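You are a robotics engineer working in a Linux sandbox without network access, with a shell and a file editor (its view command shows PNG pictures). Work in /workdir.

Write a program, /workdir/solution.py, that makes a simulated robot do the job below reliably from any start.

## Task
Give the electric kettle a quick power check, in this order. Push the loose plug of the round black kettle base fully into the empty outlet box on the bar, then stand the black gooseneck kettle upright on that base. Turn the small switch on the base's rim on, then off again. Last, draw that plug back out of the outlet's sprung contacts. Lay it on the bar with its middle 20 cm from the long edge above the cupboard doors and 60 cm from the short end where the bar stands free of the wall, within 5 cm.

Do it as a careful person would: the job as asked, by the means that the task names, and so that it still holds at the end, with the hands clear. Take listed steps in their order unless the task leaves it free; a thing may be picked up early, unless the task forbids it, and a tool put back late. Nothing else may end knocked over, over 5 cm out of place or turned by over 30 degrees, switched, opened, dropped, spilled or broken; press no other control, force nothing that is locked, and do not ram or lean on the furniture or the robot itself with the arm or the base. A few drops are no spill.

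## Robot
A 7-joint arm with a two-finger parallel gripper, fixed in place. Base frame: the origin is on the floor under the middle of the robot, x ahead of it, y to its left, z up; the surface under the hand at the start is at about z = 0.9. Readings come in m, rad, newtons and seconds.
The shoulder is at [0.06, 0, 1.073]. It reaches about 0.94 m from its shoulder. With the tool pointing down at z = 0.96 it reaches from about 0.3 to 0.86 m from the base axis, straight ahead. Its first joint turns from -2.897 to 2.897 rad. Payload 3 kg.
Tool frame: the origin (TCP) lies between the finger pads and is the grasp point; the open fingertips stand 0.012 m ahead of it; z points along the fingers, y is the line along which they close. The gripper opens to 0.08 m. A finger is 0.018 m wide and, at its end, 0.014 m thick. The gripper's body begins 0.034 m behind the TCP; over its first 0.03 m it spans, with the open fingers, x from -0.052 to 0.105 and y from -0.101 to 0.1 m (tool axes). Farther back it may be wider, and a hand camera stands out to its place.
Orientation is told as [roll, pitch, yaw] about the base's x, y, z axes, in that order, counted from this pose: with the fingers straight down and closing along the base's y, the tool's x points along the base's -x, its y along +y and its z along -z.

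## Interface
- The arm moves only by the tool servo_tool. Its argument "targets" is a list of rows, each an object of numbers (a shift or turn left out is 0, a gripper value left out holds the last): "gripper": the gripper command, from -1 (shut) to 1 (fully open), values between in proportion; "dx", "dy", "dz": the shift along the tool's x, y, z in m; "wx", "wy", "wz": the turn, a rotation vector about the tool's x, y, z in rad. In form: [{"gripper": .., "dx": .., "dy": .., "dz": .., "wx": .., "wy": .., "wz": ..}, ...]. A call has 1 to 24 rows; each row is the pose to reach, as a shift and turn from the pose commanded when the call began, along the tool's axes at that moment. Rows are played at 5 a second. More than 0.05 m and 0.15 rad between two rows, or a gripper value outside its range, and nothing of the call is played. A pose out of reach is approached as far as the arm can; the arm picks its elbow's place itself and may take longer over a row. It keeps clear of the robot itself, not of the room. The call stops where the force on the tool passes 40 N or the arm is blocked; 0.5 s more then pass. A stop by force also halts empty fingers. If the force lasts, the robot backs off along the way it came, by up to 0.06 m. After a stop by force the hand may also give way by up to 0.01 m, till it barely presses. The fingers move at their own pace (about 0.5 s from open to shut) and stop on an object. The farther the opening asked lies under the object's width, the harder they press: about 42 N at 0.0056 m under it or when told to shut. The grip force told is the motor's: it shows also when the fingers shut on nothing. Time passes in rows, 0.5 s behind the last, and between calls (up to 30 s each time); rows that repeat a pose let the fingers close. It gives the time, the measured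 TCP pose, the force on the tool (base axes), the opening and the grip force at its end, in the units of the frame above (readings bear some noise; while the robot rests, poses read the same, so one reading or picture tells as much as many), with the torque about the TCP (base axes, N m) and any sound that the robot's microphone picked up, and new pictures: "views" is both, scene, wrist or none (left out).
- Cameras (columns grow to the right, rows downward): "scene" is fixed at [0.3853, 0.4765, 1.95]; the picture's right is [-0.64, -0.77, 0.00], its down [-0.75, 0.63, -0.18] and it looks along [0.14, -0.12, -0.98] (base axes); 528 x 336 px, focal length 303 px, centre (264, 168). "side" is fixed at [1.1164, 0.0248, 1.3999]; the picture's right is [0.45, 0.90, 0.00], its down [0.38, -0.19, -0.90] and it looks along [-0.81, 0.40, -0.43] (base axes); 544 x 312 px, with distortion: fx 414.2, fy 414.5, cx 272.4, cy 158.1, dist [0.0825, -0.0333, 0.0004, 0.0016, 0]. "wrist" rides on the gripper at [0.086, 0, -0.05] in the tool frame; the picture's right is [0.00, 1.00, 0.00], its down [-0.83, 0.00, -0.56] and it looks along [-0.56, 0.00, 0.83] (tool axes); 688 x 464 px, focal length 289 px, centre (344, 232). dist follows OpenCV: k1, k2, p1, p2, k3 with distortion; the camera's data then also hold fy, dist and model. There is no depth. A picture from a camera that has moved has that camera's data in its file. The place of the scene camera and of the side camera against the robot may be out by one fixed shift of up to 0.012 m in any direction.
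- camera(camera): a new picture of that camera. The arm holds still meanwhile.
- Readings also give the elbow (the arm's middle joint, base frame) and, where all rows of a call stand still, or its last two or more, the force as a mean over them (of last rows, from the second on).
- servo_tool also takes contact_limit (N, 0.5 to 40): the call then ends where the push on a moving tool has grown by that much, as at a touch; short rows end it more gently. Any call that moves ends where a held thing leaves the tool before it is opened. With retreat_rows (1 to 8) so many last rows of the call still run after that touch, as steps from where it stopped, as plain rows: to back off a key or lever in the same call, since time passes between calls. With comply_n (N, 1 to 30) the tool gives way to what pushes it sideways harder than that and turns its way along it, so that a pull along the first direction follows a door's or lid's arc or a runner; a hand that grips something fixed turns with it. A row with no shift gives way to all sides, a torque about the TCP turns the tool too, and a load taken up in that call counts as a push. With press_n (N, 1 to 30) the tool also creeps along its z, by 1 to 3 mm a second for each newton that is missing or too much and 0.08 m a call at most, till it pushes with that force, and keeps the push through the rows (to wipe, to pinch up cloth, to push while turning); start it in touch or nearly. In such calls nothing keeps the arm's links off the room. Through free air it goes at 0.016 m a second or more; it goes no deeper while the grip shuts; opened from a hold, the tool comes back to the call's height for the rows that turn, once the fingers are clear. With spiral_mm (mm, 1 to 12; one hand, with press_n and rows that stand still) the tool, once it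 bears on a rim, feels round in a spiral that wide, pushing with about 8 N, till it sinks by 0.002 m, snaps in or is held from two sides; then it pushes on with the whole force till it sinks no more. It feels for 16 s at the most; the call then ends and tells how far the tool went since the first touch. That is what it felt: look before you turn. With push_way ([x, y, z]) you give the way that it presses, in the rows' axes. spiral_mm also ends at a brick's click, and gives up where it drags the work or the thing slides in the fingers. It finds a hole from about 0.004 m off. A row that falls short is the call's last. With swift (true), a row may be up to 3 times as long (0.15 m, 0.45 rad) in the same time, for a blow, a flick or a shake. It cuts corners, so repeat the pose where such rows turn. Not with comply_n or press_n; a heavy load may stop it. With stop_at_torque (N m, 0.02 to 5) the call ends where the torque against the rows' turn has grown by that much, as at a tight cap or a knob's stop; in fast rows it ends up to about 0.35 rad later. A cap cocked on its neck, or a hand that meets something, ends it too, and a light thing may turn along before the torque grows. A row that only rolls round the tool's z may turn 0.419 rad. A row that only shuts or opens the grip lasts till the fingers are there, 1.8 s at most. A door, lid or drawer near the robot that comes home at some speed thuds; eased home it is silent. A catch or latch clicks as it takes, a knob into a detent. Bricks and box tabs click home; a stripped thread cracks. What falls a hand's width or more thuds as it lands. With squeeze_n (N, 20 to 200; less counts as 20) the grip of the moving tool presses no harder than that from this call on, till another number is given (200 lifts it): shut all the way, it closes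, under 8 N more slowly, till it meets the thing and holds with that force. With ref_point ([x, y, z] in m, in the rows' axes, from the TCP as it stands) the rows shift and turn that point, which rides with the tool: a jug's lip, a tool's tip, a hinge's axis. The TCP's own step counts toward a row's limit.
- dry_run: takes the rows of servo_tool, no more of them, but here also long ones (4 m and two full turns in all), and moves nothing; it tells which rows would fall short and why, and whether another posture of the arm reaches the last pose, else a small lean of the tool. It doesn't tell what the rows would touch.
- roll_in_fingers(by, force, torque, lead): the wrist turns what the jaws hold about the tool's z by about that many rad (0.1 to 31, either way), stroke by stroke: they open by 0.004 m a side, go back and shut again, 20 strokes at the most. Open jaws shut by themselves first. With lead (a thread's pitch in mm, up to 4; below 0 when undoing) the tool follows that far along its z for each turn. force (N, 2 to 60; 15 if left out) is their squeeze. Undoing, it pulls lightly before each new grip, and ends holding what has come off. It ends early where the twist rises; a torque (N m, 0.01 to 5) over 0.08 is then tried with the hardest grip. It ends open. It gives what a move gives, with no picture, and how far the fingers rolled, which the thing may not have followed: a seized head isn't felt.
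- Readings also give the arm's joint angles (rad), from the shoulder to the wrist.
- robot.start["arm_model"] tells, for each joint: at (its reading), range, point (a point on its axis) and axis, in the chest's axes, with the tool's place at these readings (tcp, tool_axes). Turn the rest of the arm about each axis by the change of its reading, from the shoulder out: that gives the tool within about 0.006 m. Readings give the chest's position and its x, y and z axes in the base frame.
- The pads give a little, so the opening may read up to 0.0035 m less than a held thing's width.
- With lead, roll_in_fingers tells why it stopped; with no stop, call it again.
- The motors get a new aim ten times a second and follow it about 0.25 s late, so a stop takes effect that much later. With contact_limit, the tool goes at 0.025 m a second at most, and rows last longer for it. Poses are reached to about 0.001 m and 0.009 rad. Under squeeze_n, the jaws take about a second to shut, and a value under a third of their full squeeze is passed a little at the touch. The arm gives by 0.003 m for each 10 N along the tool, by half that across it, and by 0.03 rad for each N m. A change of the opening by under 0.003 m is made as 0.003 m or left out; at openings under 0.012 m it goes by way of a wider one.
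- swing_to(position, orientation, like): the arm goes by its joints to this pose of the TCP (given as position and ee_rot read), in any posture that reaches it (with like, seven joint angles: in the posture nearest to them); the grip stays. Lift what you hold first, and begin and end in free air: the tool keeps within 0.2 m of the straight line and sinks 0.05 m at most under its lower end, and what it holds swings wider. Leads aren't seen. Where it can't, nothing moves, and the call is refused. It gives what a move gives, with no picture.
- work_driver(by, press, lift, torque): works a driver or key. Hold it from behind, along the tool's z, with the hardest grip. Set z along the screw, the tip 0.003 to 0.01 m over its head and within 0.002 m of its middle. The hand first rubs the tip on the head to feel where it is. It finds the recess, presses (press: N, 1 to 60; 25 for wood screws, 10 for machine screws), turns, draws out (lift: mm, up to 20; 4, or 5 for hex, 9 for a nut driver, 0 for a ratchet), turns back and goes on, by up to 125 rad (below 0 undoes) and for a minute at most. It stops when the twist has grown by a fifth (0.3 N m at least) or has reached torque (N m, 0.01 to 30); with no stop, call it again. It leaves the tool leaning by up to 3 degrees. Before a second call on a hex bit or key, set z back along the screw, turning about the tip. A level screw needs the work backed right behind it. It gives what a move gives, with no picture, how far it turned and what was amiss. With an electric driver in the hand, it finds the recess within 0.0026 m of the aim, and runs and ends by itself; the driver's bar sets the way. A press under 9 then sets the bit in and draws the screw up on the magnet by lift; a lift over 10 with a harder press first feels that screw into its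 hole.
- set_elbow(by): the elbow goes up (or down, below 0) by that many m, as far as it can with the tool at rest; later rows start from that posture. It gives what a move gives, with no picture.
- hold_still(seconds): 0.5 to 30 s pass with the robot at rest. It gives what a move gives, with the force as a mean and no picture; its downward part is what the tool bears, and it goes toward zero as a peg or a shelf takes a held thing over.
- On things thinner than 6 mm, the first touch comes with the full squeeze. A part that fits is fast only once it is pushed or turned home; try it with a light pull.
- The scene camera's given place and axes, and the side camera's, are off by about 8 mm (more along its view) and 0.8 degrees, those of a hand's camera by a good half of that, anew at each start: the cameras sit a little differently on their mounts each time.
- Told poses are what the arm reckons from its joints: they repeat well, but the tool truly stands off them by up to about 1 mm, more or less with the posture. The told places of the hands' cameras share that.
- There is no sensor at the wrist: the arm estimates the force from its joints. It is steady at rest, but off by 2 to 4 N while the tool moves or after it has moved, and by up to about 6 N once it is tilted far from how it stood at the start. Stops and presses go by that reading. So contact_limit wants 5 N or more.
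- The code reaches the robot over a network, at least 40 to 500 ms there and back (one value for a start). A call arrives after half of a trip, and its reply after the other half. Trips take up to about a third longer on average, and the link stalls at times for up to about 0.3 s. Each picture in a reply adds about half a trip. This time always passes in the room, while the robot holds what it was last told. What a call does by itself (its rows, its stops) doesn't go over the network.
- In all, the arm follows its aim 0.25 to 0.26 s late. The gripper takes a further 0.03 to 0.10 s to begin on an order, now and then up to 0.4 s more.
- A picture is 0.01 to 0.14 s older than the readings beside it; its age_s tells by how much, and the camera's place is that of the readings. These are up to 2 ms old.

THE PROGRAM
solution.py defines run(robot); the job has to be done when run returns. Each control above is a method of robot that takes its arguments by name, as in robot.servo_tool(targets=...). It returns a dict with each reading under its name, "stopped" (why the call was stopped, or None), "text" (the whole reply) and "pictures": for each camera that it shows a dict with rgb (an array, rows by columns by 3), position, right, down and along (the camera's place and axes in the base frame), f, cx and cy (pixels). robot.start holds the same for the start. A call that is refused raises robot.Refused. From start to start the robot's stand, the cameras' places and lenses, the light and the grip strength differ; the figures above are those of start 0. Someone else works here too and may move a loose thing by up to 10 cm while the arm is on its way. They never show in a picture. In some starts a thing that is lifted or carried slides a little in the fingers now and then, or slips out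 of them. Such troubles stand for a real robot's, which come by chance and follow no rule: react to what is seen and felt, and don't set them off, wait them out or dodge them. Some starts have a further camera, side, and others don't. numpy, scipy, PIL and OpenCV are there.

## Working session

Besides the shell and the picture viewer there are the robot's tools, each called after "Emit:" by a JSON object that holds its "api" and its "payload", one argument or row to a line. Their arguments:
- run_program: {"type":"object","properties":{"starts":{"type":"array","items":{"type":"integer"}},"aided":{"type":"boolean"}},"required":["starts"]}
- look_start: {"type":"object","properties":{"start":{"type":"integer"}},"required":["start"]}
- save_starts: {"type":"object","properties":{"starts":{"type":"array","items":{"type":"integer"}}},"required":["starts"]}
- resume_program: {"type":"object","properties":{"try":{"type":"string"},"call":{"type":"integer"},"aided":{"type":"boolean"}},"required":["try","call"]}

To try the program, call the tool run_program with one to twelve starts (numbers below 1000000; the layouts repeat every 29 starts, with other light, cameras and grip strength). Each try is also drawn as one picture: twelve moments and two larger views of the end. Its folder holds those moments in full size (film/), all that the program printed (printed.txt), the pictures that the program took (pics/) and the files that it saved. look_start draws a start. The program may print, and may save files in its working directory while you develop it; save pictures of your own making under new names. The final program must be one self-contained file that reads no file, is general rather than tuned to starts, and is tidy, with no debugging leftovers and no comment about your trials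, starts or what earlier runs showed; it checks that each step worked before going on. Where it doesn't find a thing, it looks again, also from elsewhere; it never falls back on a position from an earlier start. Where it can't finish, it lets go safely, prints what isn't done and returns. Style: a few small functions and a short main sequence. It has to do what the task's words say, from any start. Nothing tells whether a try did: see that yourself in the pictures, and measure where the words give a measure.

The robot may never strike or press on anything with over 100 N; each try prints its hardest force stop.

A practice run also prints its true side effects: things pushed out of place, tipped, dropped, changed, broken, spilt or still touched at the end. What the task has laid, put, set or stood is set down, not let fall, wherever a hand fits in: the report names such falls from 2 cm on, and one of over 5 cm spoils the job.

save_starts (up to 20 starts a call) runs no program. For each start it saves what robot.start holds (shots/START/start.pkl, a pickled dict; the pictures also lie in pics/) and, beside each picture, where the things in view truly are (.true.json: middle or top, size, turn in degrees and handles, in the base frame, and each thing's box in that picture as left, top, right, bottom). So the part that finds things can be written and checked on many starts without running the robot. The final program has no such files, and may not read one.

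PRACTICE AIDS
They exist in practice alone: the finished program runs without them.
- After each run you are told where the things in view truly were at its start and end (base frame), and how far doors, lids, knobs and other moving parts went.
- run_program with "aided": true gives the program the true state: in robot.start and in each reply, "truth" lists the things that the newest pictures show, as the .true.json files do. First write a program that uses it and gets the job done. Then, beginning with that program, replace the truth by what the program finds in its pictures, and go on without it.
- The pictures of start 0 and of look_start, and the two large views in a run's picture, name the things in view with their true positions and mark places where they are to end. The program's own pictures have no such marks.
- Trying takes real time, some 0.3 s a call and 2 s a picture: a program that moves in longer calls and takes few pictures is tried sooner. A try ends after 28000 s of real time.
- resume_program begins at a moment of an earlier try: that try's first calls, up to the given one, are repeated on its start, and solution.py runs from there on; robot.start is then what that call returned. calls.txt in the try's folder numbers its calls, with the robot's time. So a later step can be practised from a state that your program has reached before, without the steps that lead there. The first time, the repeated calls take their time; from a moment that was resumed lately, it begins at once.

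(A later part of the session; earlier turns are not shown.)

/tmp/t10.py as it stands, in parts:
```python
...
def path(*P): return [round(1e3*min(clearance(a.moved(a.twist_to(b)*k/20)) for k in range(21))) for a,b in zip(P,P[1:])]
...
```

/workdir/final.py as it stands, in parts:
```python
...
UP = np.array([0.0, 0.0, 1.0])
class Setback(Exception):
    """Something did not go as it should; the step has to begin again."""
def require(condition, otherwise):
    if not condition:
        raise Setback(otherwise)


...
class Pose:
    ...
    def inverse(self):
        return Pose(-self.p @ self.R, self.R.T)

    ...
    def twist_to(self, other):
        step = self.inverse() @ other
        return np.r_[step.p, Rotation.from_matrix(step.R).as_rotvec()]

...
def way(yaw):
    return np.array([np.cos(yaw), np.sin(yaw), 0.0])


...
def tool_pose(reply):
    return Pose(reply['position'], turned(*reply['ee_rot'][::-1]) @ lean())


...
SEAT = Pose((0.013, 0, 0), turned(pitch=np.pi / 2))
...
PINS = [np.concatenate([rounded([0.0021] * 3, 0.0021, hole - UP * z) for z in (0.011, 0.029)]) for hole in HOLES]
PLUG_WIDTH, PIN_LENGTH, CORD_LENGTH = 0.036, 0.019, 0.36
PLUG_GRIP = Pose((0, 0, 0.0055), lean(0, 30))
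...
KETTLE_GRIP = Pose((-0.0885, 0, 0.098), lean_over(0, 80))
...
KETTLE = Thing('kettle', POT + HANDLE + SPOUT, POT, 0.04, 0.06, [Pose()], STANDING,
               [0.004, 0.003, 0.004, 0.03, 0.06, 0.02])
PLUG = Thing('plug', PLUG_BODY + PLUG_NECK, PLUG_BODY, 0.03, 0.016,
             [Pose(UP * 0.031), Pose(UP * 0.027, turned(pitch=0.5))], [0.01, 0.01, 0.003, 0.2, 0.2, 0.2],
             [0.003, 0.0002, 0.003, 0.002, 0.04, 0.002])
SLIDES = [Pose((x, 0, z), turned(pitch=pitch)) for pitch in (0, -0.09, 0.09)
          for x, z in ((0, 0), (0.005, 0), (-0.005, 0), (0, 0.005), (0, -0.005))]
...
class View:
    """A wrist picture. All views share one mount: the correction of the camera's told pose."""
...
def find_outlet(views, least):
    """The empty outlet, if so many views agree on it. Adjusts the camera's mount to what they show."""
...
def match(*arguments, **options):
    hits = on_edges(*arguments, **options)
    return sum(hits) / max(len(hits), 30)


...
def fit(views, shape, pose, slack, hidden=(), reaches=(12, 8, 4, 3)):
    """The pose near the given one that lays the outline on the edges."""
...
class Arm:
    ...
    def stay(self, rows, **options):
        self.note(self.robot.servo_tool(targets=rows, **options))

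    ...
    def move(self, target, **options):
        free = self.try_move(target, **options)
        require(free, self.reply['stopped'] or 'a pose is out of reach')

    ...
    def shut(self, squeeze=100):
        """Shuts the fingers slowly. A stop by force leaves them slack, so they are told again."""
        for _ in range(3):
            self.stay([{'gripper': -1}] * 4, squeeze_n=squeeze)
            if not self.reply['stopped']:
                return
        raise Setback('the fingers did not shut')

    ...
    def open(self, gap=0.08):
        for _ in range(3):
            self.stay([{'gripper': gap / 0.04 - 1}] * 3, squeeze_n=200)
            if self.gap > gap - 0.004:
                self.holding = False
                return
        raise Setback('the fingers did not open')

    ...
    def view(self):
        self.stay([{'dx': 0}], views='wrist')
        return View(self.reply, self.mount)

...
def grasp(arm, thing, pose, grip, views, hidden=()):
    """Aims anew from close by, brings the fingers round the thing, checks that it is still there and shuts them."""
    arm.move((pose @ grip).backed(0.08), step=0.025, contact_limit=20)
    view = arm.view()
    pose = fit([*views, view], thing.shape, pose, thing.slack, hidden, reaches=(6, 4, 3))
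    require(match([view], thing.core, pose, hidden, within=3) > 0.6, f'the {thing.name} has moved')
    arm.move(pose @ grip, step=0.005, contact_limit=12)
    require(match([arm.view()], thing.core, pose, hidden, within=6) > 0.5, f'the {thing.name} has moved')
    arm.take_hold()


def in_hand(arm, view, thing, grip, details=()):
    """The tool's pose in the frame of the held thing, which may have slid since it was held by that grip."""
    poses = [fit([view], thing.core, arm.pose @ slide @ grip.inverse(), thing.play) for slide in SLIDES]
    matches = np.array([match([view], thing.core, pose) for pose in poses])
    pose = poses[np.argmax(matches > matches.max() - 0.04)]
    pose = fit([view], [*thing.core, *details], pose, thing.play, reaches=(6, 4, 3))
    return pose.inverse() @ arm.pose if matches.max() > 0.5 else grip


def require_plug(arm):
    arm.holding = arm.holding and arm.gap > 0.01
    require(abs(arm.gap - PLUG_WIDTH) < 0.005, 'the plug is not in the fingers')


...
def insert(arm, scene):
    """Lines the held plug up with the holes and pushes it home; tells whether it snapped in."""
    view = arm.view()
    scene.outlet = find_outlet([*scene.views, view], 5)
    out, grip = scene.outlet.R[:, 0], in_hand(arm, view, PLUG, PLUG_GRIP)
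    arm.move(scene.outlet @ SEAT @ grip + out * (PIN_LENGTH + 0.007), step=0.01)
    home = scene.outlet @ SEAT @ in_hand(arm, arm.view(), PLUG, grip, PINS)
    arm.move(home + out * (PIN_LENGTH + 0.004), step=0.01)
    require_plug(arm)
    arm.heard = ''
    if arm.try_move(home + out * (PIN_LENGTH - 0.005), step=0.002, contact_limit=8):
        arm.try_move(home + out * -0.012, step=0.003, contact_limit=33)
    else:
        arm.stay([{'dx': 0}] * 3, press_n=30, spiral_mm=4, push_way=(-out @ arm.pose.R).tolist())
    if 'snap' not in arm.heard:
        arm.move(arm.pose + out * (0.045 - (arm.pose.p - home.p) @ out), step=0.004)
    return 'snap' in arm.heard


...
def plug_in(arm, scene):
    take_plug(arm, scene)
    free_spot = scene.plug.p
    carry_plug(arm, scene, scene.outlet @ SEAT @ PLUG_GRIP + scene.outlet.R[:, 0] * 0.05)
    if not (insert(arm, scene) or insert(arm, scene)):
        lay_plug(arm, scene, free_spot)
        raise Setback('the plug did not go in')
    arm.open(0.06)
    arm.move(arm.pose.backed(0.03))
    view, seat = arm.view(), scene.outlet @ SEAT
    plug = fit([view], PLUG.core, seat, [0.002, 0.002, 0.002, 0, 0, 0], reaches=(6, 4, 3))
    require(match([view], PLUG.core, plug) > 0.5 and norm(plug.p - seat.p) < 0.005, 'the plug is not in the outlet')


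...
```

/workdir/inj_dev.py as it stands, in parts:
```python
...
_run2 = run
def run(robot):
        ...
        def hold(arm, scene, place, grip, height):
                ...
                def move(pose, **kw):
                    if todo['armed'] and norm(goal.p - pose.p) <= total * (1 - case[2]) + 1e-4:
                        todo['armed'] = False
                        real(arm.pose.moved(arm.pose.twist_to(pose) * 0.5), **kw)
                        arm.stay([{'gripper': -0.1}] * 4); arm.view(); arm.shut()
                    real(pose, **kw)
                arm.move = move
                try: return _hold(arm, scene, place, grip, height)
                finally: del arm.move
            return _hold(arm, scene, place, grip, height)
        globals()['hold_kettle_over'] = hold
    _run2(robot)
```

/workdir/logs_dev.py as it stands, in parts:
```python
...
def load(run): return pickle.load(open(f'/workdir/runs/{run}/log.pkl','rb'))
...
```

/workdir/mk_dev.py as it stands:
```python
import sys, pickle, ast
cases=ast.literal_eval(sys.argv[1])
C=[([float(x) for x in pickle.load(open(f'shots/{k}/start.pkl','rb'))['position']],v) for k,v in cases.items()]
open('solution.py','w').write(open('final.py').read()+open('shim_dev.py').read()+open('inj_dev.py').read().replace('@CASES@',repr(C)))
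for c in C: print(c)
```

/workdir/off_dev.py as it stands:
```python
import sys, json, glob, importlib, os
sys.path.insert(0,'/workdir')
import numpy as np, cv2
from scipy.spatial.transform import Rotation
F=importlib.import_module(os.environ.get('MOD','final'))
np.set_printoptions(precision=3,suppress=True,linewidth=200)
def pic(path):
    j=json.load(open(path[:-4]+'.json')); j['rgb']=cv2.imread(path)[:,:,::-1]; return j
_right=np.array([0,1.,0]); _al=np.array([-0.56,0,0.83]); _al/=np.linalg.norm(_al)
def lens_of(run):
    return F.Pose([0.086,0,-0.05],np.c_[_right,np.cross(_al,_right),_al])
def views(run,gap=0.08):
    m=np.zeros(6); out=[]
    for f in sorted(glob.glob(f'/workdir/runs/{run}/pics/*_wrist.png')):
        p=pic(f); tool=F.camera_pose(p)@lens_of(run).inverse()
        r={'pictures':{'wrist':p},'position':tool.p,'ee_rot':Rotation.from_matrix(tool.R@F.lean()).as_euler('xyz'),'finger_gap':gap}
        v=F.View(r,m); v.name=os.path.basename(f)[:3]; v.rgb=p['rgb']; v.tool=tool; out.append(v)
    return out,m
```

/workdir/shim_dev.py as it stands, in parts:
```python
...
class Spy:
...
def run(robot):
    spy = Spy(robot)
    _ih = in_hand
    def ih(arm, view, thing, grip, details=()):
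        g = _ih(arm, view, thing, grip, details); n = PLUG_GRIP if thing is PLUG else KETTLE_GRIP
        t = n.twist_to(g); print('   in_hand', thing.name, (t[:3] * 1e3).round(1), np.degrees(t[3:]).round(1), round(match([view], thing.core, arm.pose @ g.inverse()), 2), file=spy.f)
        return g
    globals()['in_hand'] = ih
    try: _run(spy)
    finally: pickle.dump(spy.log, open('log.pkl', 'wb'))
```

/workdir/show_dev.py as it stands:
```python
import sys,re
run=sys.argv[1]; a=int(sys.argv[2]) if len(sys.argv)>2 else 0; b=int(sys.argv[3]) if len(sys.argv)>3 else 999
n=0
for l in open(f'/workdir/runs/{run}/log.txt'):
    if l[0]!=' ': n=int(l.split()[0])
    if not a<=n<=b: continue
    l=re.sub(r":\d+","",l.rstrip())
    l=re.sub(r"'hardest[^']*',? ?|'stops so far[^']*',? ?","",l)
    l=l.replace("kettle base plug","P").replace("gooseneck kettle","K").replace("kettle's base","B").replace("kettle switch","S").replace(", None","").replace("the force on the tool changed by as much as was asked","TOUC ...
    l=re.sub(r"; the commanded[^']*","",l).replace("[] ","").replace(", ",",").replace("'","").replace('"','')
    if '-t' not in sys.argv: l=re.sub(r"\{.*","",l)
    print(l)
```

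```bash
cd /workdir && python - <<'EOF'
s=open('final.py').read()
a=s.index('def in_hand'); b=s.index('def require_plug')
s=s[:a]+'''def in_hand(arm, view, thing, grip, details=(), least=0.75):
    """The tool's pose in the frame of the held thing; None if that has slid too far from the given grip to be found."""
    expected = arm.pose @ grip.inverse()
    poses = [fit([view], thing.core, arm.pose @ slide @ grip.inverse(), thing.play) for slide in SLIDES]
    pose = max(poses, key=lambda pose: match([view], thing.core, pose) - 8 * norm(pose.p - expected.p))
    if match([view], thing.core, pose) < least:
        return None
    return fit([view], [*thing.core, *details], pose, thing.play, reaches=(6, 4, 3)).inverse() @ arm.pose


'''+s[b:]
old='''    """Lines the held plug up with the holes and pushes it home; tells whether it snapped in."""'''
new='''    """Lines the plug up with the holes and pushes it home, if it is held well enough; tells whether it snapped in."""'''
assert old in s; s=s.replace(old,new)
old='''    arm.move(scene.outlet @ SEAT @ grip + out * (PIN_LENGTH + 0.007), step=0.01)
    home = scene.outlet @ SEAT @ in_hand(arm, arm.view(), PLUG, grip, PINS)
'''
new='''    if not grip or norm(grip.p - PLUG_GRIP.p) > 0.007:
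        return False
    arm.move(scene.outlet @ SEAT @ grip + out * (PIN_LENGTH + 0.007), step=0.01)
    home = scene.outlet @ SEAT @ (in_hand(arm, arm.view(), PLUG, grip, PINS) or grip)
'''
assert old in s; s=s.replace(old,new)
s=s.replace("raise Setback('the plug did not go in')","raise Setback('the plug slid in the fingers or did not go in')")
old='''    view = arm.view()
    return in_hand(arm, view, KETTLE, grip), view
'''
new='''    view = arm.view()
    grip = in_hand(arm, view, KETTLE, grip, least=0.45)
    require(grip, 'the kettle has slid in the fingers')
    return grip, view
'''
assert old in s; s=s.replace(old,new)
open('final.py','w').write(s)
t=open('shim_dev.py').read()
a=t.index("    def ih("); b=t.index("    globals()['in_hand']")
t=t[:a]+'''    def ih(arm, view, thing, grip, *a, **k):
        g = _ih(arm, view, thing, grip, *a, **k); n = PLUG_GRIP if thing is PLUG else KETTLE_GRIP
        if g is None:
            print('   in_hand', thing.name, None, file=spy.f); return g
        t = n.twist_to(g); print('   in_hand', thing.name, (t[:3] * 1e3).round(1), np.degrees(t[3:]).round(1), round(match([view], thing.core, arm.pose @ g.inverse()), 2), file=spy.f)
        return g
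'''+t[b:]
open('shim_dev.py','w').write(t)
EOF
cat > /tmp/ih5.py <<'EOF'
exec(open('/tmp/ih3.py').read().split('def raw')[0])
import good2_dev as O
def one(run):
    log=pickle.load(open(run+'/log.pkl','rb')); mount=np.zeros(6)
    def V(e): return View({**e[1],'pictures':e[2]},mount)
    sv=[V(e) for e in log if e[2] and e[0].startswith('survey')]
    try: find_outlet(sv[:5],3); find_outlet(sv,5)
    except Exception: return []
    pics=[e for e in log if e[2]]; out=[]
    i=[e for e in pics if 'insert' in e[0]]
    k=[e for e in pics if e[0].startswith('stand') and 'hold' in e[0] and e[1]['finger_gap']<0.002 and e[1]['force'][2]<-5]
    if i:
        v=V(i[0]); find_outlet([*sv,v],5); arm=SimpleNamespace(pose=tool_pose(i[0][1])); row=[]
        for d in (0,0.006,0.009,0.012,0.016,0.02):
            nominal=PLUG_GRIP+UP*-d; g=in_hand(arm,v,PLUG,nominal)
            if d==0: true=g
            row.append('regrip' if not g or norm(g.p-nominal.p)>0.007 else 'go' if true and norm(g.p-true.p)<0.003 else 'WRONG')
        out.append(('plug',run[-11:],row))
    for e in k:
        v=V(e); arm=SimpleNamespace(pose=tool_pose(e[1])); T=[t for t in e[1].get('truth',[]) if t['name']=='gooseneck kettle']
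        if not T or T[0]['tilt']>5: continue
        foot=np.array(T[0]['centre'])-way(np.radians(T[0]['yaw']))*0.0068-UP*0.075; row=[]
        for d in (0,0.012,0.02):
            g=in_hand(arm,v,KETTLE,KETTLE_GRIP+UP*-d,least=0.45)
            row.append(norm((arm.pose@g.inverse()).p-foot)*1e3 if g else np.nan)
        g=O.in_hand(arm,v,KETTLE,KETTLE_GRIP); row.append(norm((arm.pose@g.inverse()).p-foot)*1e3)
        out.append(('kettle',run[-11:],row))
    return out
runs=[r for r in sorted(glob.glob('/workdir/runs/02[3568]_*')) if os.path.exists(r+'/log.pkl')]
with Pool(4) as p: res=sum(p.map(one,runs),[])
import collections
P=[r for r in res if r[0]=='plug']
for j,d in enumerate((0,6,9,12,16,20)): print('plug slide',d,collections.Counter(r[2][j] for r in P))
print([r[1] for r in P if r[2][0]!='go'])
K=np.array([r[2] for r in res if r[0]=='kettle'])
for j,d in enumerate((0,12,20,'old 0')): print('kettle slide',d,'n',len(K),'rejected',np.isnan(K[:,j]).sum(),'median err %.1f'%np.nanmedian(K[:,j]),'worst',np.sort(K[~np.isnan(K[:,j]),j])[-4:].round(1))
EOF
OMP_NUM_THREADS=1 python /tmp/ih5.py
cat > /tmp/ih6.py <<'EOF'
import sys; sys.path.insert(0,'/workdir')
from off_dev import *
from types import SimpleNamespace
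for run,names,thing,grip,gap,least in (('027_start113',('081',),F.KETTLE,F.KETTLE_GRIP,0.0,0.45),('027_start122',('043','046','053','056','089'),F.PLUG,F.PLUG_GRIP,0.036,0.75)):
    vs,m=views(run); F.find_outlet(vs[1:6],3); F.find_outlet(vs[1:8],5); vs2,m2=views(run,gap); m2[:]=m
    for v in vs2:
        if v.name in names:
            g=F.in_hand(SimpleNamespace(pose=v.tool),v,thing,grip,least=least); print(run,v.name,g and round(np.linalg.norm(g.p-grip.p)*1e3,1))
EOF
python /tmp/ih6.py
```

```text
plug slide 0 Counter({'go': 23, 'regrip': 2})
plug slide 6 Counter({'go': 23, 'regrip': 2})
plug slide 9 Counter({'regrip': 23, 'go': 2})
plug slide 12 Counter({'regrip': 25})
plug slide 16 Counter({'regrip': 25})
plug slide 20 Counter({'regrip': 25})
['025_start21', '025_start30']
kettle slide 0 n 75 rejected 0 median err 1.8 worst [3.6 3.9 4.  5.9]
kettle slide 12 n 75 rejected 2 median err 1.8 worst [3.6 3.6 3.9 4.1]
kettle slide 20 n 75 rejected 10 median err 1.8 worst [3.3 3.6 3.8 4. ]
kettle slide old 0 n 75 rejected 0 median err 1.8 worst [3.6 3.9 4.1 5.9]
027_start113 081 None
027_start122 043 None
027_start122 046 None
027_start122 053 None
027_start122 056 10.0
027_start122 089 2.8
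```

```bash
cd /workdir && python - <<'EOF'
t=open('inj_dev.py').read()
t=t.replace("arm.stay([{'gripper': -0.1}] * 4); arm.view(); arm.shut()","arm.stay([{'gripper': case[3] if len(case) > 3 else -0.1}] * 4); arm.view(); arm.shut()")
t=t.replace("    _run2(robot)\n","""    if kind == 'slide':
        _grasp = grasp
        def grasp2(arm, thing, pose, grip, views, hidden=()):
            if thing.name == case[1] and todo['armed']:
                todo['armed'] = False
                grip = grip + UP * case[2]
            _grasp(arm, thing, pose, grip, views, hidden)
        globals()['grasp'] = grasp2
    _run2(robot)
""")
open('inj_dev.py','w').write(t)
EOF
python mk_dev.py "{31:('slide','plug',0.018),32:('slide','plug',0.01),33:('slide','kettle',0.02),34:('slide','kettle',0.012),35:('kslip',2,0.15,-0.8),36:('kslip',2,0.6,-0.8),37:('kslip',3,0.5,-0.8)}"
```

```text
([0.3554, 0.3665, 1.2376], ('slide', 'plug', 0.018))
([0.4773, 0.0775, 1.2215], ('slide', 'plug', 0.01))
([0.4097, 0.2604, 1.2775], ('slide', 'kettle', 0.02))
([0.2003, 0.4624, 1.3025], ('slide', 'kettle', 0.012))
([0.4301, 0.07, 1.2458], ('kslip', 2, 0.15, -0.8))
([0.3912, 0.2925, 1.216], ('kslip', 2, 0.6, -0.8))
([0.4689, 0.0552, 1.2975], ('kslip', 3, 0.5, -0.8))
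```

Emit:
{"api": "run_program", "payload": {
  "starts": [31,32,33,34,35,36,37],
  "aided": true
}}

```text
start 31: the program ran to its end; ended at 365 s after 156 calls; force stops 0; side effects: none; picture: runs/035_start31/film.png
truly, at the start (base frame, m): kettle base plug middle [0.6, 0.28, 0.921], turned 180.0 degrees; socket middle [0.726, 0.34, 0.962], turned -90.0 degrees; gooseneck kettle middle [0.42, 0.707, 0.975], turned 90.0 degrees; kettle's base top [0.435, 0.425, 0.918], turned 90.0 degrees; kettle switch middle [0.327, 0.425, 0.925], turned to -0.0 degrees (shut 0.0, open 14.0); kettle base middle [0.417, 0.425, 0.912], turned 90.0 degrees; kettle base cord middle [0.585, 0.384, 0.928]; kettle lid middle [0.42, 0.7, 1.059], turned 90.0 degrees
truly, at the end (base frame, m): kettle base plug middle [0.499, 0.256, 0.919], turned 163.0 degrees; socket middle [0.726, 0.34, 0.962], turned -90.0 degrees; gooseneck kettle middle [0.439, 0.429, 0.993], turned 80.0 degrees; kettle's base top [0.438, 0.424, 0.918], turned 89.0 degrees; kettle switch middle [0.33, 0.426, 0.925], turned to -0.0 degrees (shut 0.0, open 14.0); kettle lid middle [0.438, 0.423, 1.077], turned 80.0 degrees; kettle base cord middle [0.551, 0.344, 0.916]; kettle base middle [0.421, 0.424, 0.912], turned 89.0 degrees; hopper lid middle [0.485, -0.16, 1.256], turned 90.0 degrees; dosing cup middle [0.35, -0.03, 0.925], turned 90.0 degrees; burr grinder plug middle [0.712, 0.02, 0.962], turned -90.0 degrees; burr grinder middle [0.463, -0.16, 1.074], turned 90.0 degrees; burr grinder cord middle [0.633, -0.038, 0.906]
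truly, parts that move: kettle switch turns from 0 (shut) to 14 (open) degrees: -0 at the start, -0 to 14 on the way, -0 at the end; grinder switch turns from 0 (shut) to 60 (open) degrees: 0 at the start, 0 to 0 on the way, 0 at the end; dial turns from 0 (shut) to 355 (open) degrees: 0 at the start, 0 to 0 on the way, 0 at the end; cup cupboard door turns from 0 (shut) to 108 (open) degrees: 0 at the start, 0 to 0 on the way, 0 at the end
CASE ('slide', 'plug', 0.018)
Setback: the plug slid in the fingers or did not go in
The power check is done.

start 32: the program ran to its end; ended at 404 s after 192 calls; force stops 0; side effects: none; picture: runs/035_start32/film.png
truly, at the start (base frame, m): kettle base plug middle [0.65, 0.28, 0.921], turned 180.0 degrees; socket middle [0.776, 0.34, 0.962], turned -90.0 degrees; gooseneck kettle middle [0.47, 0.707, 0.975], turned 90.0 degrees; kettle's base top [0.485, 0.425, 0.918], turned 90.0 degrees; kettle switch middle [0.377, 0.425, 0.925], turned to -0.0 degrees (shut 0.0, open 14.0); hopper lid middle [0.535, -0.16, 1.256], turned 90.0 degrees; burr grinder middle [0.513, -0.16, 1.074], turned 90.0 degrees; dosing cup middle [0.4, -0.03, 0.925], turned 90.0 degrees; steel grounds cup middle [0.47, -0.16, 0.957], turned 90.0 degrees; burr grinder plug middle [0.762, 0.02, 0.962], turned -90.0 degrees; burr grinder cord middle [0.683, -0.038, 0.906]
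truly, at the end (base frame, m): kettle base plug middle [0.544, 0.253, 0.919], turned 164.0 degrees; socket middle [0.776, 0.34, 0.962], turned -90.0 degrees; gooseneck kettle middle [0.491, 0.429, 0.993], turned 74.0 degrees; kettle's base top [0.489, 0.424, 0.918], turned 89.0 degrees; kettle switch middle [0.381, 0.426, 0.925], turned to -0.0 degrees (shut 0.0, open 14.0); kettle lid middle [0.489, 0.422, 1.077], turned 74.0 degrees; kettle base cord middle [0.598, 0.341, 0.916]; kettle base middle [0.471, 0.424, 0.912], turned 89.0 degrees; hopper lid middle [0.535, -0.16, 1.256], turned 90.0 degrees; dosing cup middle [0.4, -0.03, 0.925], turned 90.0 degrees; burr grinder middle [0.513, -0.16, 1.074], turned 90.0 degrees; burr grinder plug middle [0.762, 0.02, 0.962], turned -90.0 degrees; burr grinder cord middle [0.683, -0.038, 0.906]
truly, parts that move: kettle switch turns from 0 (shut) to 14 (open) degrees: -0 at the start, -0 to 14 on the way, -0 at the end; grinder switch turns from 0 (shut) to 60 (open) degrees: 0 at the start, 0 to 0 on the way, 0 at the end; dial turns from 0 (shut) to 355 (open) degrees: 0 at the start, 0 to 0 on the way, 0 at the end; cup cupboard door turns from 0 (shut) to 108 (open) degrees: 0 at the start, 0 to 0 on the way, 0 at the end
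CASE ('slide', 'plug', 0.01)
Setback: the plug slid in the fingers or did not go in
Setback: the plug slid in the fingers or did not go in
The power check is done.

start 33: the program ran to its end; ended at 330 s after 154 calls; force stops 0; side effects: none; picture: runs/035_start33/film.png
truly, at the start (base frame, m): kettle base plug middle [0.6, 0.33, 0.921], turned 180.0 degrees; socket middle [0.726, 0.39, 0.962], turned -90.0 degrees; gooseneck kettle middle [0.42, 0.757, 0.975], turned 90.0 degrees; kettle's base top [0.435, 0.475, 0.918], turned 90.0 degrees; kettle switch middle [0.327, 0.475, 0.925], turned to -0.0 degrees (shut 0.0, open 14.0); hopper lid middle [0.485, -0.11, 1.256], turned 90.0 degrees; grinder switch middle [0.388, -0.11, 1.102], turned to 0.0 degrees (shut 0.0, open 60.0); kettle base middle [0.417, 0.475, 0.912], turned 90.0 degrees; kettle base cord middle [0.585, 0.434, 0.928]; dosing cup middle [0.35, 0.02, 0.925], turned 90.0 degrees; burr grinder middle [0.463, -0.11, 1.074], turned 90.0 degrees
truly, at the end (base frame, m): kettle base plug middle [0.493, 0.304, 0.919], turned 163.0 degrees; socket middle [0.726, 0.39, 0.962], turned -90.0 degrees; gooseneck kettle middle [0.44, 0.481, 0.993], turned 81.0 degrees; kettle's base top [0.438, 0.474, 0.918], turned 89.0 degrees; kettle switch middle [0.33, 0.476, 0.925], turned to -0.0 degrees (shut 0.0, open 14.0); kettle lid middle [0.439, 0.474, 1.077], turned 81.0 degrees; kettle base cord middle [0.547, 0.392, 0.917]; hopper lid middle [0.485, -0.11, 1.256], turned 90.0 degrees; kettle base middle [0.421, 0.474, 0.912], turned 89.0 degrees; dosing cup middle [0.35, 0.02, 0.925], turned 90.0 degrees; grinder switch middle [0.388, -0.11, 1.102], turned to 0.0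 degrees (shut 0.0, open 60.0); burr grinder middle [0.463, -0.11, 1.074], turned 90.0 degrees; burr grinder plug middle [0.712, 0.07, 0.962], turned -90.0 degrees; burr grinder cord middle [0.633, 0.012, 0.906]; steel grounds cup middle [0.42, -0.11, 0.957], turned 90.0 degrees
truly, parts that move: kettle switch turns from 0 (shut) to 14 (open) degrees: -0 at the start, -0 to 14 on the way, -0 at the end; grinder switch turns from 0 (shut) to 60 (open) degrees: 0 at the start, 0 to 0 on the way, 0 at the end; dial turns from 0 (shut) to 355 (open) degrees: 0 at the start, 0 to 0 on the way, 0 at the end; cup cupboard door turns from 0 (shut) to 108 (open) degrees: 0 at the start, 0 to 0 on the way, 0 at the end
CASE ('slide', 'kettle', 0.02)
Setback: the kettle has slid in the fingers
The power check is done.

start 34: the program ran to its end; ended at 269 s after 131 calls; force stops 0; side effects: none; picture: runs/035_start34/film.png
truly, at the start (base frame, m): kettle base plug middle [0.6, 0.28, 0.921], turned 180.0 degrees; socket middle [0.726, 0.34, 0.962], turned -90.0 degrees; gooseneck kettle middle [0.42, 0.707, 0.975], turned 90.0 degrees; kettle's base top [0.435, 0.425, 0.918], turned 90.0 degrees; kettle switch middle [0.327, 0.425, 0.925], turned to -0.0 degrees (shut 0.0, open 14.0); kettle lid middle [0.42, 0.7, 1.059], turned 90.0 degrees
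truly, at the end (base frame, m): kettle base plug middle [0.497, 0.254, 0.919], turned 163.0 degrees; socket middle [0.726, 0.34, 0.962], turned -90.0 degrees; gooseneck kettle middle [0.44, 0.43, 0.993], turned 79.0 degrees; kettle's base top [0.438, 0.424, 0.918], turned 89.0 degrees; kettle switch middle [0.33, 0.425, 0.925], turned to -0.0 degrees (shut 0.0, open 14.0); kettle lid middle [0.438, 0.424, 1.077], turned 79.0 degrees; kettle base cord middle [0.549, 0.343, 0.916]; kettle base middle [0.421, 0.424, 0.912], turned 89.0 degrees; hopper lid middle [0.485, -0.16, 1.256], turned 90.0 degrees; dosing cup middle [0.35, -0.03, 0.925], turned 90.0 degrees; burr grinder plug middle [0.712, 0.02, 0.962], turned -90.0 degrees; burr grinder middle [0.463, -0.16, 1.074], turned 90.0 degrees; burr grinder cord middle [0.633, -0.038, 0.906]; steel grounds cup middle [0.42, -0.16, 0.957], turned 90.0 degrees
truly, parts that move: kettle switch turns from 0 (shut) to 14 (open) degrees: -0 at the start, -0 to 14 on the way, -0 at the end; grinder switch turns from 0 (shut) to 60 (open) degrees: 0 at the start, 0 to 0 on the way, 0 at the end; dial turns from 0 (shut) to 355 (open) degrees: 0 at the start, 0 to 0 on the way, 0 at the end; cup cupboard door turns from 0 (shut) to 108 (open) degrees: 0 at the start, 0 to 0 on the way, 0 at the end
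CASE ('slide', 'kettle', 0.012)
The power check is done.

start 35: the program ran to its end; ended at 397 s after 187 calls; force stops 0; side effects: none; picture: runs/035_start35/film.png
truly, at the start (base frame, m): kettle base plug middle [0.65, 0.28, 0.921], turned 180.0 degrees; socket middle [0.776, 0.34, 0.962], turned -90.0 degrees; gooseneck kettle middle [0.47, 0.707, 0.975], turned 90.0 degrees; kettle's base top [0.485, 0.425, 0.918], turned 90.0 degrees; kettle switch middle [0.377, 0.425, 0.925], turned to -0.0 degrees (shut 0.0, open 14.0); hopper lid middle [0.535, -0.16, 1.256], turned 90.0 degrees; grinder switch middle [0.438, -0.16, 1.102], turned to 0.0 degrees (shut 0.0, open 60.0); burr grinder middle [0.513, -0.16, 1.074], turned 90.0 degrees; dosing cup middle [0.4, -0.03, 0.925], turned 90.0 degrees; steel grounds cup middle [0.47, -0.16, 0.957], turned 90.0 degrees; burr grinder plug middle [0.762, 0.02, 0.962], turned -90.0 degrees; burr grinder cord middle [0.683, -0.038, 0.906]
truly, at the end (base frame, m): kettle base plug middle [0.762, 0.34, 0.962], turned -90.0 degrees; socket middle [0.776, 0.34, 0.962], turned -90.0 degrees; gooseneck kettle middle [0.484, 0.422, 0.975], turned 78.0 degrees; kettle's base top [0.538, 0.271, 0.918], turned 126.0 degrees; kettle switch middle [0.451, 0.207, 0.925], turned to -0.0 degrees (shut 0.0, open 14.0); kettle lid middle [0.482, 0.415, 1.059], turned 78.0 degrees; kettle base middle [0.524, 0.26, 0.912], turned 126.0 degrees; kettle base cord middle [0.686, 0.346, 0.91]; dosing cup middle [0.4, -0.03, 0.925], turned 90.0 degrees; hopper lid middle [0.535, -0.16, 1.256], turned 90.0 degrees; grinder switch middle [0.438, -0.16, 1.102], turned to 0.0 degrees (shut 0.0, open 60.0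)
truly, parts that move: kettle switch turns from 0 (shut) to 14 (open) degrees: -0 at the start, -0 to -0 on the way, -0 at the end; grinder switch turns from 0 (shut) to 60 (open) degrees: 0 at the start, 0 to 0 on the way, 0 at the end; dial turns from 0 (shut) to 355 (open) degrees: 0 at the start, 0 to 0 on the way, 0 at the end
CASE ('kslip', 2, 0.15, -0.8)
Setback: the kettle has slid in the fingers
Setback: the base has moved
Setback: the base has moved
Setback: the base has moved
Setback: the base has moved
Not done: standing the kettle on its base; turning the switch on and off; unplugging and laying the plug down

start 36: the program ran to its end; ended at 330 s after 154 calls; force stops 0; side effects: none; picture: runs/035_start36/film.png
truly, at the start (base frame, m): kettle base plug middle [0.6, 0.33, 0.921], turned 180.0 degrees; socket middle [0.726, 0.39, 0.962], turned -90.0 degrees; gooseneck kettle middle [0.42, 0.757, 0.975], turned 90.0 degrees; kettle's base top [0.435, 0.475, 0.918], turned 90.0 degrees; kettle switch middle [0.327, 0.475, 0.925], turned to -0.0 degrees (shut 0.0, open 14.0); kettle base middle [0.417, 0.475, 0.912], turned 90.0 degrees; kettle base cord middle [0.585, 0.434, 0.928]; dosing cup middle [0.35, 0.02, 0.925], turned 90.0 degrees; grinder switch middle [0.388, -0.11, 1.102], turned to 0.0 degrees (shut 0.0, open 60.0); burr grinder middle [0.463, -0.11, 1.074], turned 90.0 degrees
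truly, at the end (base frame, m): kettle base plug middle [0.489, 0.306, 0.921], turned 162.0 degrees; socket middle [0.726, 0.39, 0.962], turned -90.0 degrees; gooseneck kettle middle [0.44, 0.478, 0.993], turned 80.0 degrees; kettle's base top [0.439, 0.473, 0.918], turned 90.0 degrees; kettle switch middle [0.331, 0.474, 0.925], turned to -0.0 degrees (shut 0.0, open 14.0); kettle lid middle [0.439, 0.472, 1.077], turned 80.0 degrees; kettle base cord middle [0.546, 0.393, 0.918]; kettle base middle [0.421, 0.473, 0.912], turned 90.0 degrees; dosing cup middle [0.35, 0.02, 0.925], turned 90.0 degrees; burr grinder middle [0.463, -0.11, 1.074], turned 90.0 degrees; burr grinder plug middle [0.712, 0.07, 0.962], turned -90.0 degrees; burr grinder cord middle [0.633, 0.012, 0.906]
truly, parts that move: kettle switch turns from 0 (shut) to 14 (open) degrees: -0 at the start, -0 to 14 on the way, -0 at the end; grinder switch turns from 0 (shut) to 60 (open) degrees: 0 at the start, 0 to 0 on the way, 0 at the end; dial turns from 0 (shut) to 355 (open) degrees: 0 at the start, 0 to 0 on the way, 0 at the end; cup cupboard door turns from 0 (shut) to 108 (open) degrees: 0 at the start, 0 to 0 on the way, 0 at the end
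CASE ('kslip', 2, 0.6, -0.8)
Setback: the kettle is not in the hand
The power check is done.

start 37: the program ran to its end; ended at 337 s after 157 calls; force stops 0; side effects: none; picture: runs/035_start37/film.png
truly, at the start (base frame, m): kettle base plug middle [0.6, 0.28, 0.921], turned 180.0 degrees; socket middle [0.726, 0.34, 0.962], turned -90.0 degrees; gooseneck kettle middle [0.42, 0.707, 0.975], turned 90.0 degrees; kettle's base top [0.435, 0.425, 0.918], turned 90.0 degrees; kettle switch middle [0.327, 0.425, 0.925], turned to -0.0 degrees (shut 0.0, open 14.0); hopper lid middle [0.485, -0.16, 1.256], turned 90.0 degrees; grinder switch middle [0.388, -0.16, 1.102], turned to 0.0 degrees (shut 0.0, open 60.0); burr grinder middle [0.463, -0.16, 1.074], turned 90.0 degrees; dosing cup middle [0.35, -0.03, 0.925], turned 90.0 degrees; steel grounds cup middle [0.42, -0.16, 0.957], turned 90.0 degrees; burr grinder plug middle [0.712, 0.02, 0.962], turned -90.0 degrees; burr grinder cord middle [0.633, -0.038, 0.906]
truly, at the end (base frame, m): kettle base plug middle [0.496, 0.257, 0.919], turned 162.0 degrees; socket middle [0.726, 0.34, 0.962], turned -90.0 degrees; gooseneck kettle middle [0.44, 0.431, 0.993], turned 77.0 degrees; kettle's base top [0.439, 0.424, 0.918], turned 88.0 degrees; kettle switch middle [0.331, 0.427, 0.925], turned to -0.0 degrees (shut 0.0, open 14.0); kettle lid middle [0.438, 0.424, 1.077], turned 77.0 degrees; kettle base cord middle [0.549, 0.344, 0.917]; kettle base middle [0.421, 0.424, 0.912], turned 88.0 degrees; hopper lid middle [0.485, -0.16, 1.256], turned 90.0 degrees; dosing cup middle [0.35, -0.03, 0.925], turned 90.0 degrees; grinder switch middle [0.388, -0.16, 1.102], turned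 to 0.0 degrees (shut 0.0, open 60.0); burr grinder plug middle [0.712, 0.02, 0.962], turned -90.0 degrees; burr grinder middle [0.463, -0.16, 1.074], turned 90.0 degrees; burr grinder cord middle [0.633, -0.038, 0.906]; steel grounds cup middle [0.42, -0.16, 0.957], turned 90.0 degrees
truly, parts that move: kettle switch turns from 0 (shut) to 14 (open) degrees: -0 at the start, -0 to 14 on the way, -0 at the end; grinder switch turns from 0 (shut) to 60 (open) degrees: 0 at the start, 0 to 0 on the way, 0 at the end; dial turns from 0 (shut) to 355 (open) degrees: 0 at the start, 0 to 0 on the way, 0 at the end; cup cupboard door turns from 0 (shut) to 108 (open) degrees: 0 at the start, 0 to 0 on the way, 0 at the end
CASE ('kslip', 3, 0.5, -0.8)
Setback: the kettle is not in the hand
The power check is done.
```

```bash
cd /workdir && python show_dev.py 035_start35 58 100 -t | sed -e 's/q \[[^]]*\]//' -e 's/{P: ([^)]*),/{/' -e 's/,S:.*//' -e 's/stand_kettle\///' | cut -c1-220; echo; python show_dev.py 035_start36 62 78 -t | sed -e 's/q \[[^]]*\]//' -e 's/{P: ([^)]*),/{/' -e 's/,S:.*//' -e 's/stand_kettle\///' | cut -c1-220
```

```text
58 139.2 grasp/take_hold [0.4704,0.6107,0.9989] [-0.003,1.395,-1.574] F [-0.3,-0.3,0.5] 0.0 
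59 140.7 hold/hold_kettle_over [0.47,0.6106,1.0172] [0.021,1.384,-1.552] F [-0.8,1.4,-13.9] 0.0 
60 142.6 hold/hold_kettle_over [0.4716,0.6111,1.0399] [-0.002,1.403,-1.567] F [-0.2,0.9,-13.0] 0.0 
61 143.4 hold/hold_kettle_over [0.4712,0.6097,1.039] [-0.032,1.407,-1.597] F [0.4,0.8,-12.8] 0.0  {K: ([0.471,0.707,1.015],90.0,0),B: ([0.488,0.424,0.918],89.0)
   in_hand kettle [-0.   0.7 -1.2] [1.2 0.9 0.1] 0.75
62 146.4 hold/hold_kettle_over [0.4711,0.5835,1.0394] [-0.023,1.41,-1.609] F [0.3,1.6,-13.1] 0.0 
63 147.6 hold/hold_kettle_over [0.4707,0.5689,1.0392] [-0.026,1.41,-1.623] F [-0.1,2.6,-13.7] 0.0 
64 149.7 hold/hold_kettle_over [0.4708,0.5692,1.04] [0.012,1.407,-1.588] F [-0.8,-0.2,-0.6] 0.0094 
65 150.5 hold/hold_kettle_over [0.4708,0.5691,1.0399] [0.01,1.407,-1.59] F [-0.8,-0.4,-0.6] 0.0094  {K: ([0.474,0.653,0.979],88.0,4),B: ([0.488,0.424,0.918],89.0)
66 151.9 hold/hold_kettle_over [0.4705,0.5698,1.038] [0.0,1.387,-1.599] F [-1.0,2.2,-5.0] 0.0 
67 153.1 hold/hold_kettle_over [0.471,0.5559,1.0384] [-0.03,1.403,-1.637] F [-0.4,1.8,-7.1] 0.0 
68 154.5 hold/hold_kettle_over [0.4706,0.5282,1.0379] [-0.045,1.408,-1.676] F [-0.1,1.6,-7.3] 0.0 
69 155.9 hold/hold_kettle_over [0.4706,0.5009,1.0377] [-0.067,1.407,-1.721] F [-1.5,2.1,-6.9] 0.0 
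70 157.3 hold/hold_kettle_over [0.47,0.4736,1.0368] [-0.077,1.414,-1.747] F [-0.8,3.8,-7.6] 0.0 
71 158.7 hold/hold_kettle_over [0.4696,0.4457,1.0372] [-0.059,1.414,-1.753] F [-0.9,3.3,-7.6] 0.0 
72 160.1 hold/hold_kettle_over [0.4693,0.4189,1.0369] [-0.058,1.416,-1.778] F [-1.5,3.2,-7.0] 0.0 
73 161.5 hold/hold_kettle_over [0.468,0.3915,1.0368] [-0.032,1.41,-1.77] F [-1.7,3.1,-6.6] 0.0 
74 162.9 hold/hold_kettle_over [0.4687,0.3637,1.0381] [-0.068,1.412,-1.833] F [-1.3,3.4,-7.9] 0.0 
75 164.3 hold/hold_kettle_over [0.4673,0.3355,1.0383] [-0.042,1.412,-1.829] F [0.5,2.6,-8.2] 0.0 
76 165.1 hold/hold_kettle_over [0.4672,0.3357,1.0383] [-0.035,1.41,-1.822] F [0.4,2.3,-8.2] 0.0  {K: ([0.48,0.42,0.981],80.0,4),B: ([0.538,0.271,0.918],126.0)
   in_hand kettle None
77 169.1 let_go/try_move [0.4689,0.3342,1.0269] [-0.002,1.44,-1.793] F [-1.3,-1.4,-0.8] 0.0 [stopped in row 6: TOUCH] 
78 171.5 let_go/open/stay [0.4676,0.3355,1.0262] [-0.044,1.436,-1.834] F [-1.6,0.5,-0.7] 0.08 
79 172.7 let_go/withdraw/move [0.455,0.2774,1.0335] [-0.044,1.436,-1.834] F [0.3,1.2,-1.3] 0.08 
80 174.5 let_go/withdraw/move [0.4543,0.2774,1.2011] [-0.005,1.138,-1.794] F [-1.0,1.6,-1.4] 0.08 
81 175.7 let_go/withdraw/open [0.4543,0.2774,1.2006] [-0.005,1.14,-1.794] F [-1.0,1.6,-1.4] 0.08 
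82 178.3 let_go/withdraw/swing [0.4556,0.2777,1.2005] [0.0,0.0,0.55] F [-0.2,1.0,-0.6] 0.08 
83 180.1 inspect_kettle/look_at [0.3796,0.267,1.1796] [-0.002,-0.173,1.045] F [0.8,0.2,-0.2] 0.08 
84 180.9 inspect_kettle/look_at [0.3796,0.2671,1.1795] [0.0,-0.171,1.044] F [0.8,0.2,-0.4] 0.08  {K: ([0.481,0.422,0.975],81.0,0),B: ([0.538,0.271,0.918],126.0)
85 183.6 inspect_kettle/look_at [0.2744,0.4627,1.1805] [0.005,-0.176,-0.056] F [-0.8,1.5,-0.6] 0.08 
86 184.3 inspect_kettle/look_at [0.2744,0.4626,1.1806] [0.005,-0.176,-0.054] F [-0.8,1.5,-0.9] 0.08  {K: ([0.481,0.422,0.975],81.0,0),B: ([0.538,0.271,0.918],126.0)
87 190.0 swing [0.4431,0.196,1.1475] [0.028,1.15,-1.71] F [0.3,0.6,-1.6] 0.08 
88 196.7 grasp/move [0.4516,0.25,1.0102] [0.031,1.403,-1.7] F [-1.0,1.5,0.6] 0.08 
89 197.5 grasp/view [0.4516,0.2499,1.0103] [0.033,1.403,-1.699] F [-1.0,1.6,0.6] 0.08  {K: ([0.481,0.422,0.975],81.0,0),B: ([0.538,0.271,0.918],126.0)
90 201.9 grasp/move [0.4664,0.3277,0.9969] [0.073,1.407,-1.658] F [-2.0,1.0,-0.2] 0.08 
91 202.7 grasp/view [0.4663,0.3276,0.997] [0.075,1.407,-1.658] F [-2.1,1.0,-0.1] 0.08  {K: ([0.481,0.422,0.975],81.0,0),B: ([0.538,0.271,0.918],126.0)
92 204.6 grasp/take_hold [0.4666,0.3272,0.997] [0.012,1.408,-1.719] F [-0.2,0.3,0.7] 0.0 
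93 205.9 hold/hold_kettle_over [0.4655,0.3279,1.0165] [0.084,1.398,-1.65] F [-0.8,0.8,-13.1] 0.0 
94 207.1 hold/hold_kettle_over [0.4657,0.3272,1.0369] [0.089,1.422,-1.644] F [-1.1,1.0,-13.5] 0.0 
95 207.9 hold/hold_kettle_over [0.4657,0.3272,1.0368] [0.091,1.422,-1.644] F [-1.2,1.0,-13.4] 0.0  {K: ([0.481,0.424,1.016],81.0,1),B: ([0.538,0.271,0.918],126.0)
   in_hand kettle [-1.3 -0.4 -1.4] [-0.3  0.7  0.1] 0.85
96 211.4 hold/hold_kettle_over [0.473,0.3315,1.038] [-0.039,1.409,-1.86] F [-1.4,0.5,-13.0] 0.0 
97 212.2 hold/hold_kettle_over [0.4734,0.3317,1.0385] [-0.037,1.409,-1.859] F [-1.5,0.5,-13.0] 0.0  {K: ([0.497,0.426,1.016],76.0,0),B: ([0.538,0.271,0.918],126.0)
   in_hand kettle [-1.9  0.6 -1.5] [0.2 1.2 0.1] 0.8
98 214.8 hold/hold_kettle_over [0.4658,0.3258,1.0349] [0.068,1.427,-1.662] F [-0.8,1.3,-13.5] 0.0 
99 215.6 hold/hold_kettle_over [0.4657,0.3259,1.0349] [0.066,1.427,-1.663] F [-0.8,1.3,-13.6] 0.0  {K: ([0.481,0.423,1.014],81.0,1),B: ([0.538,0.271,0.918],126.0)
   in_hand kettle [-1.6 -0.9 -1.5] [-0.6  1.   0.2] 0.84
100 218.5 set_kettle/hold [0.4649,0.3265,1.008] [0.012,1.429,-1.729] F [-0.1,1.3,-12.2] 0.0 

62 149.7 hold/hold_kettle_over [0.4216,0.6336,1.0389] [-0.003,1.426,-1.581] F [1.9,-0.2,-11.7] 0.0 
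63 151.2 hold/hold_kettle_over [0.422,0.6056,1.0389] [-0.007,1.423,-1.594] F [2.8,1.1,-11.5] 0.0 
64 152.6 hold/hold_kettle_over [0.4218,0.5779,1.0385] [-0.021,1.421,-1.623] F [2.2,0.2,-11.6] 0.0 
65 154.1 hold/hold_kettle_over [0.423,0.5503,1.0386] [0.025,1.426,-1.586] F [1.2,-1.2,-10.9] 0.0 
66 155.5 hold/hold_kettle_over [0.4227,0.5229,1.0382] [-0.018,1.426,-1.649] F [2.3,0.4,-10.5] 0.0 
67 156.9 hold/hold_kettle_over [0.4233,0.495,1.0382] [-0.033,1.429,-1.672] F [2.0,0.1,-10.8] 0.0 
68 158.2 hold/hold_kettle_over [0.4233,0.4813,1.0387] [0.011,1.426,-1.637] F [2.3,-0.9,-11.3] 0.0 
69 160.6 hold/hold_kettle_over [0.4237,0.4806,1.0382] [0.011,1.426,-1.637] F [2.1,0.5,-0.4] 0.008 
70 161.5 hold/hold_kettle_over [0.4237,0.4807,1.0381] [0.009,1.426,-1.639] F [2.3,0.4,-0.3] 0.008  {K: ([0.432,0.571,0.998],84.0,5),B: ([0.439,0.474,0.918],90.0)
71 163.8 hold/hold_kettle_over [0.4235,0.4811,1.0375] [-0.005,1.407,-1.654] F [2.5,-1.4,2.5] 0.0 
72 165.0 hold/hold_kettle_over [0.4236,0.4675,1.0371] [-0.056,1.424,-1.704] F [3.2,0.8,-1.9] 0.0 
73 166.7 let_go/try_move [0.425,0.4675,1.03] [-0.049,1.431,-1.697] F [1.0,-2.0,2.7] 0.0 [stopped in row 5: TOUCH] 
74 169.1 let_go/open/stay [0.4232,0.4677,1.0289] [-0.054,1.448,-1.704] F [2.4,-1.0,-0.8] 0.0794 
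75 170.3 let_go/withdraw/move [0.4188,0.4081,1.0359] [-0.056,1.449,-1.703] F [0.9,-1.2,0.2] 0.0794 
76 172.2 let_go/withdraw/move [0.419,0.408,1.2003] [-0.019,1.153,-1.674] F [0.8,-2.7,1.7] 0.0794 
77 173.4 let_go/withdraw/open [0.419,0.408,1.2003] [-0.021,1.153,-1.674] F [0.8,-2.6,1.7] 0.0794 
78 176.3 let_go/withdraw/swing [0.4182,0.4084,1.1995] [-0.002,0.0,0.776] F [0.0,0.8,-0.3] 0.0794 
```

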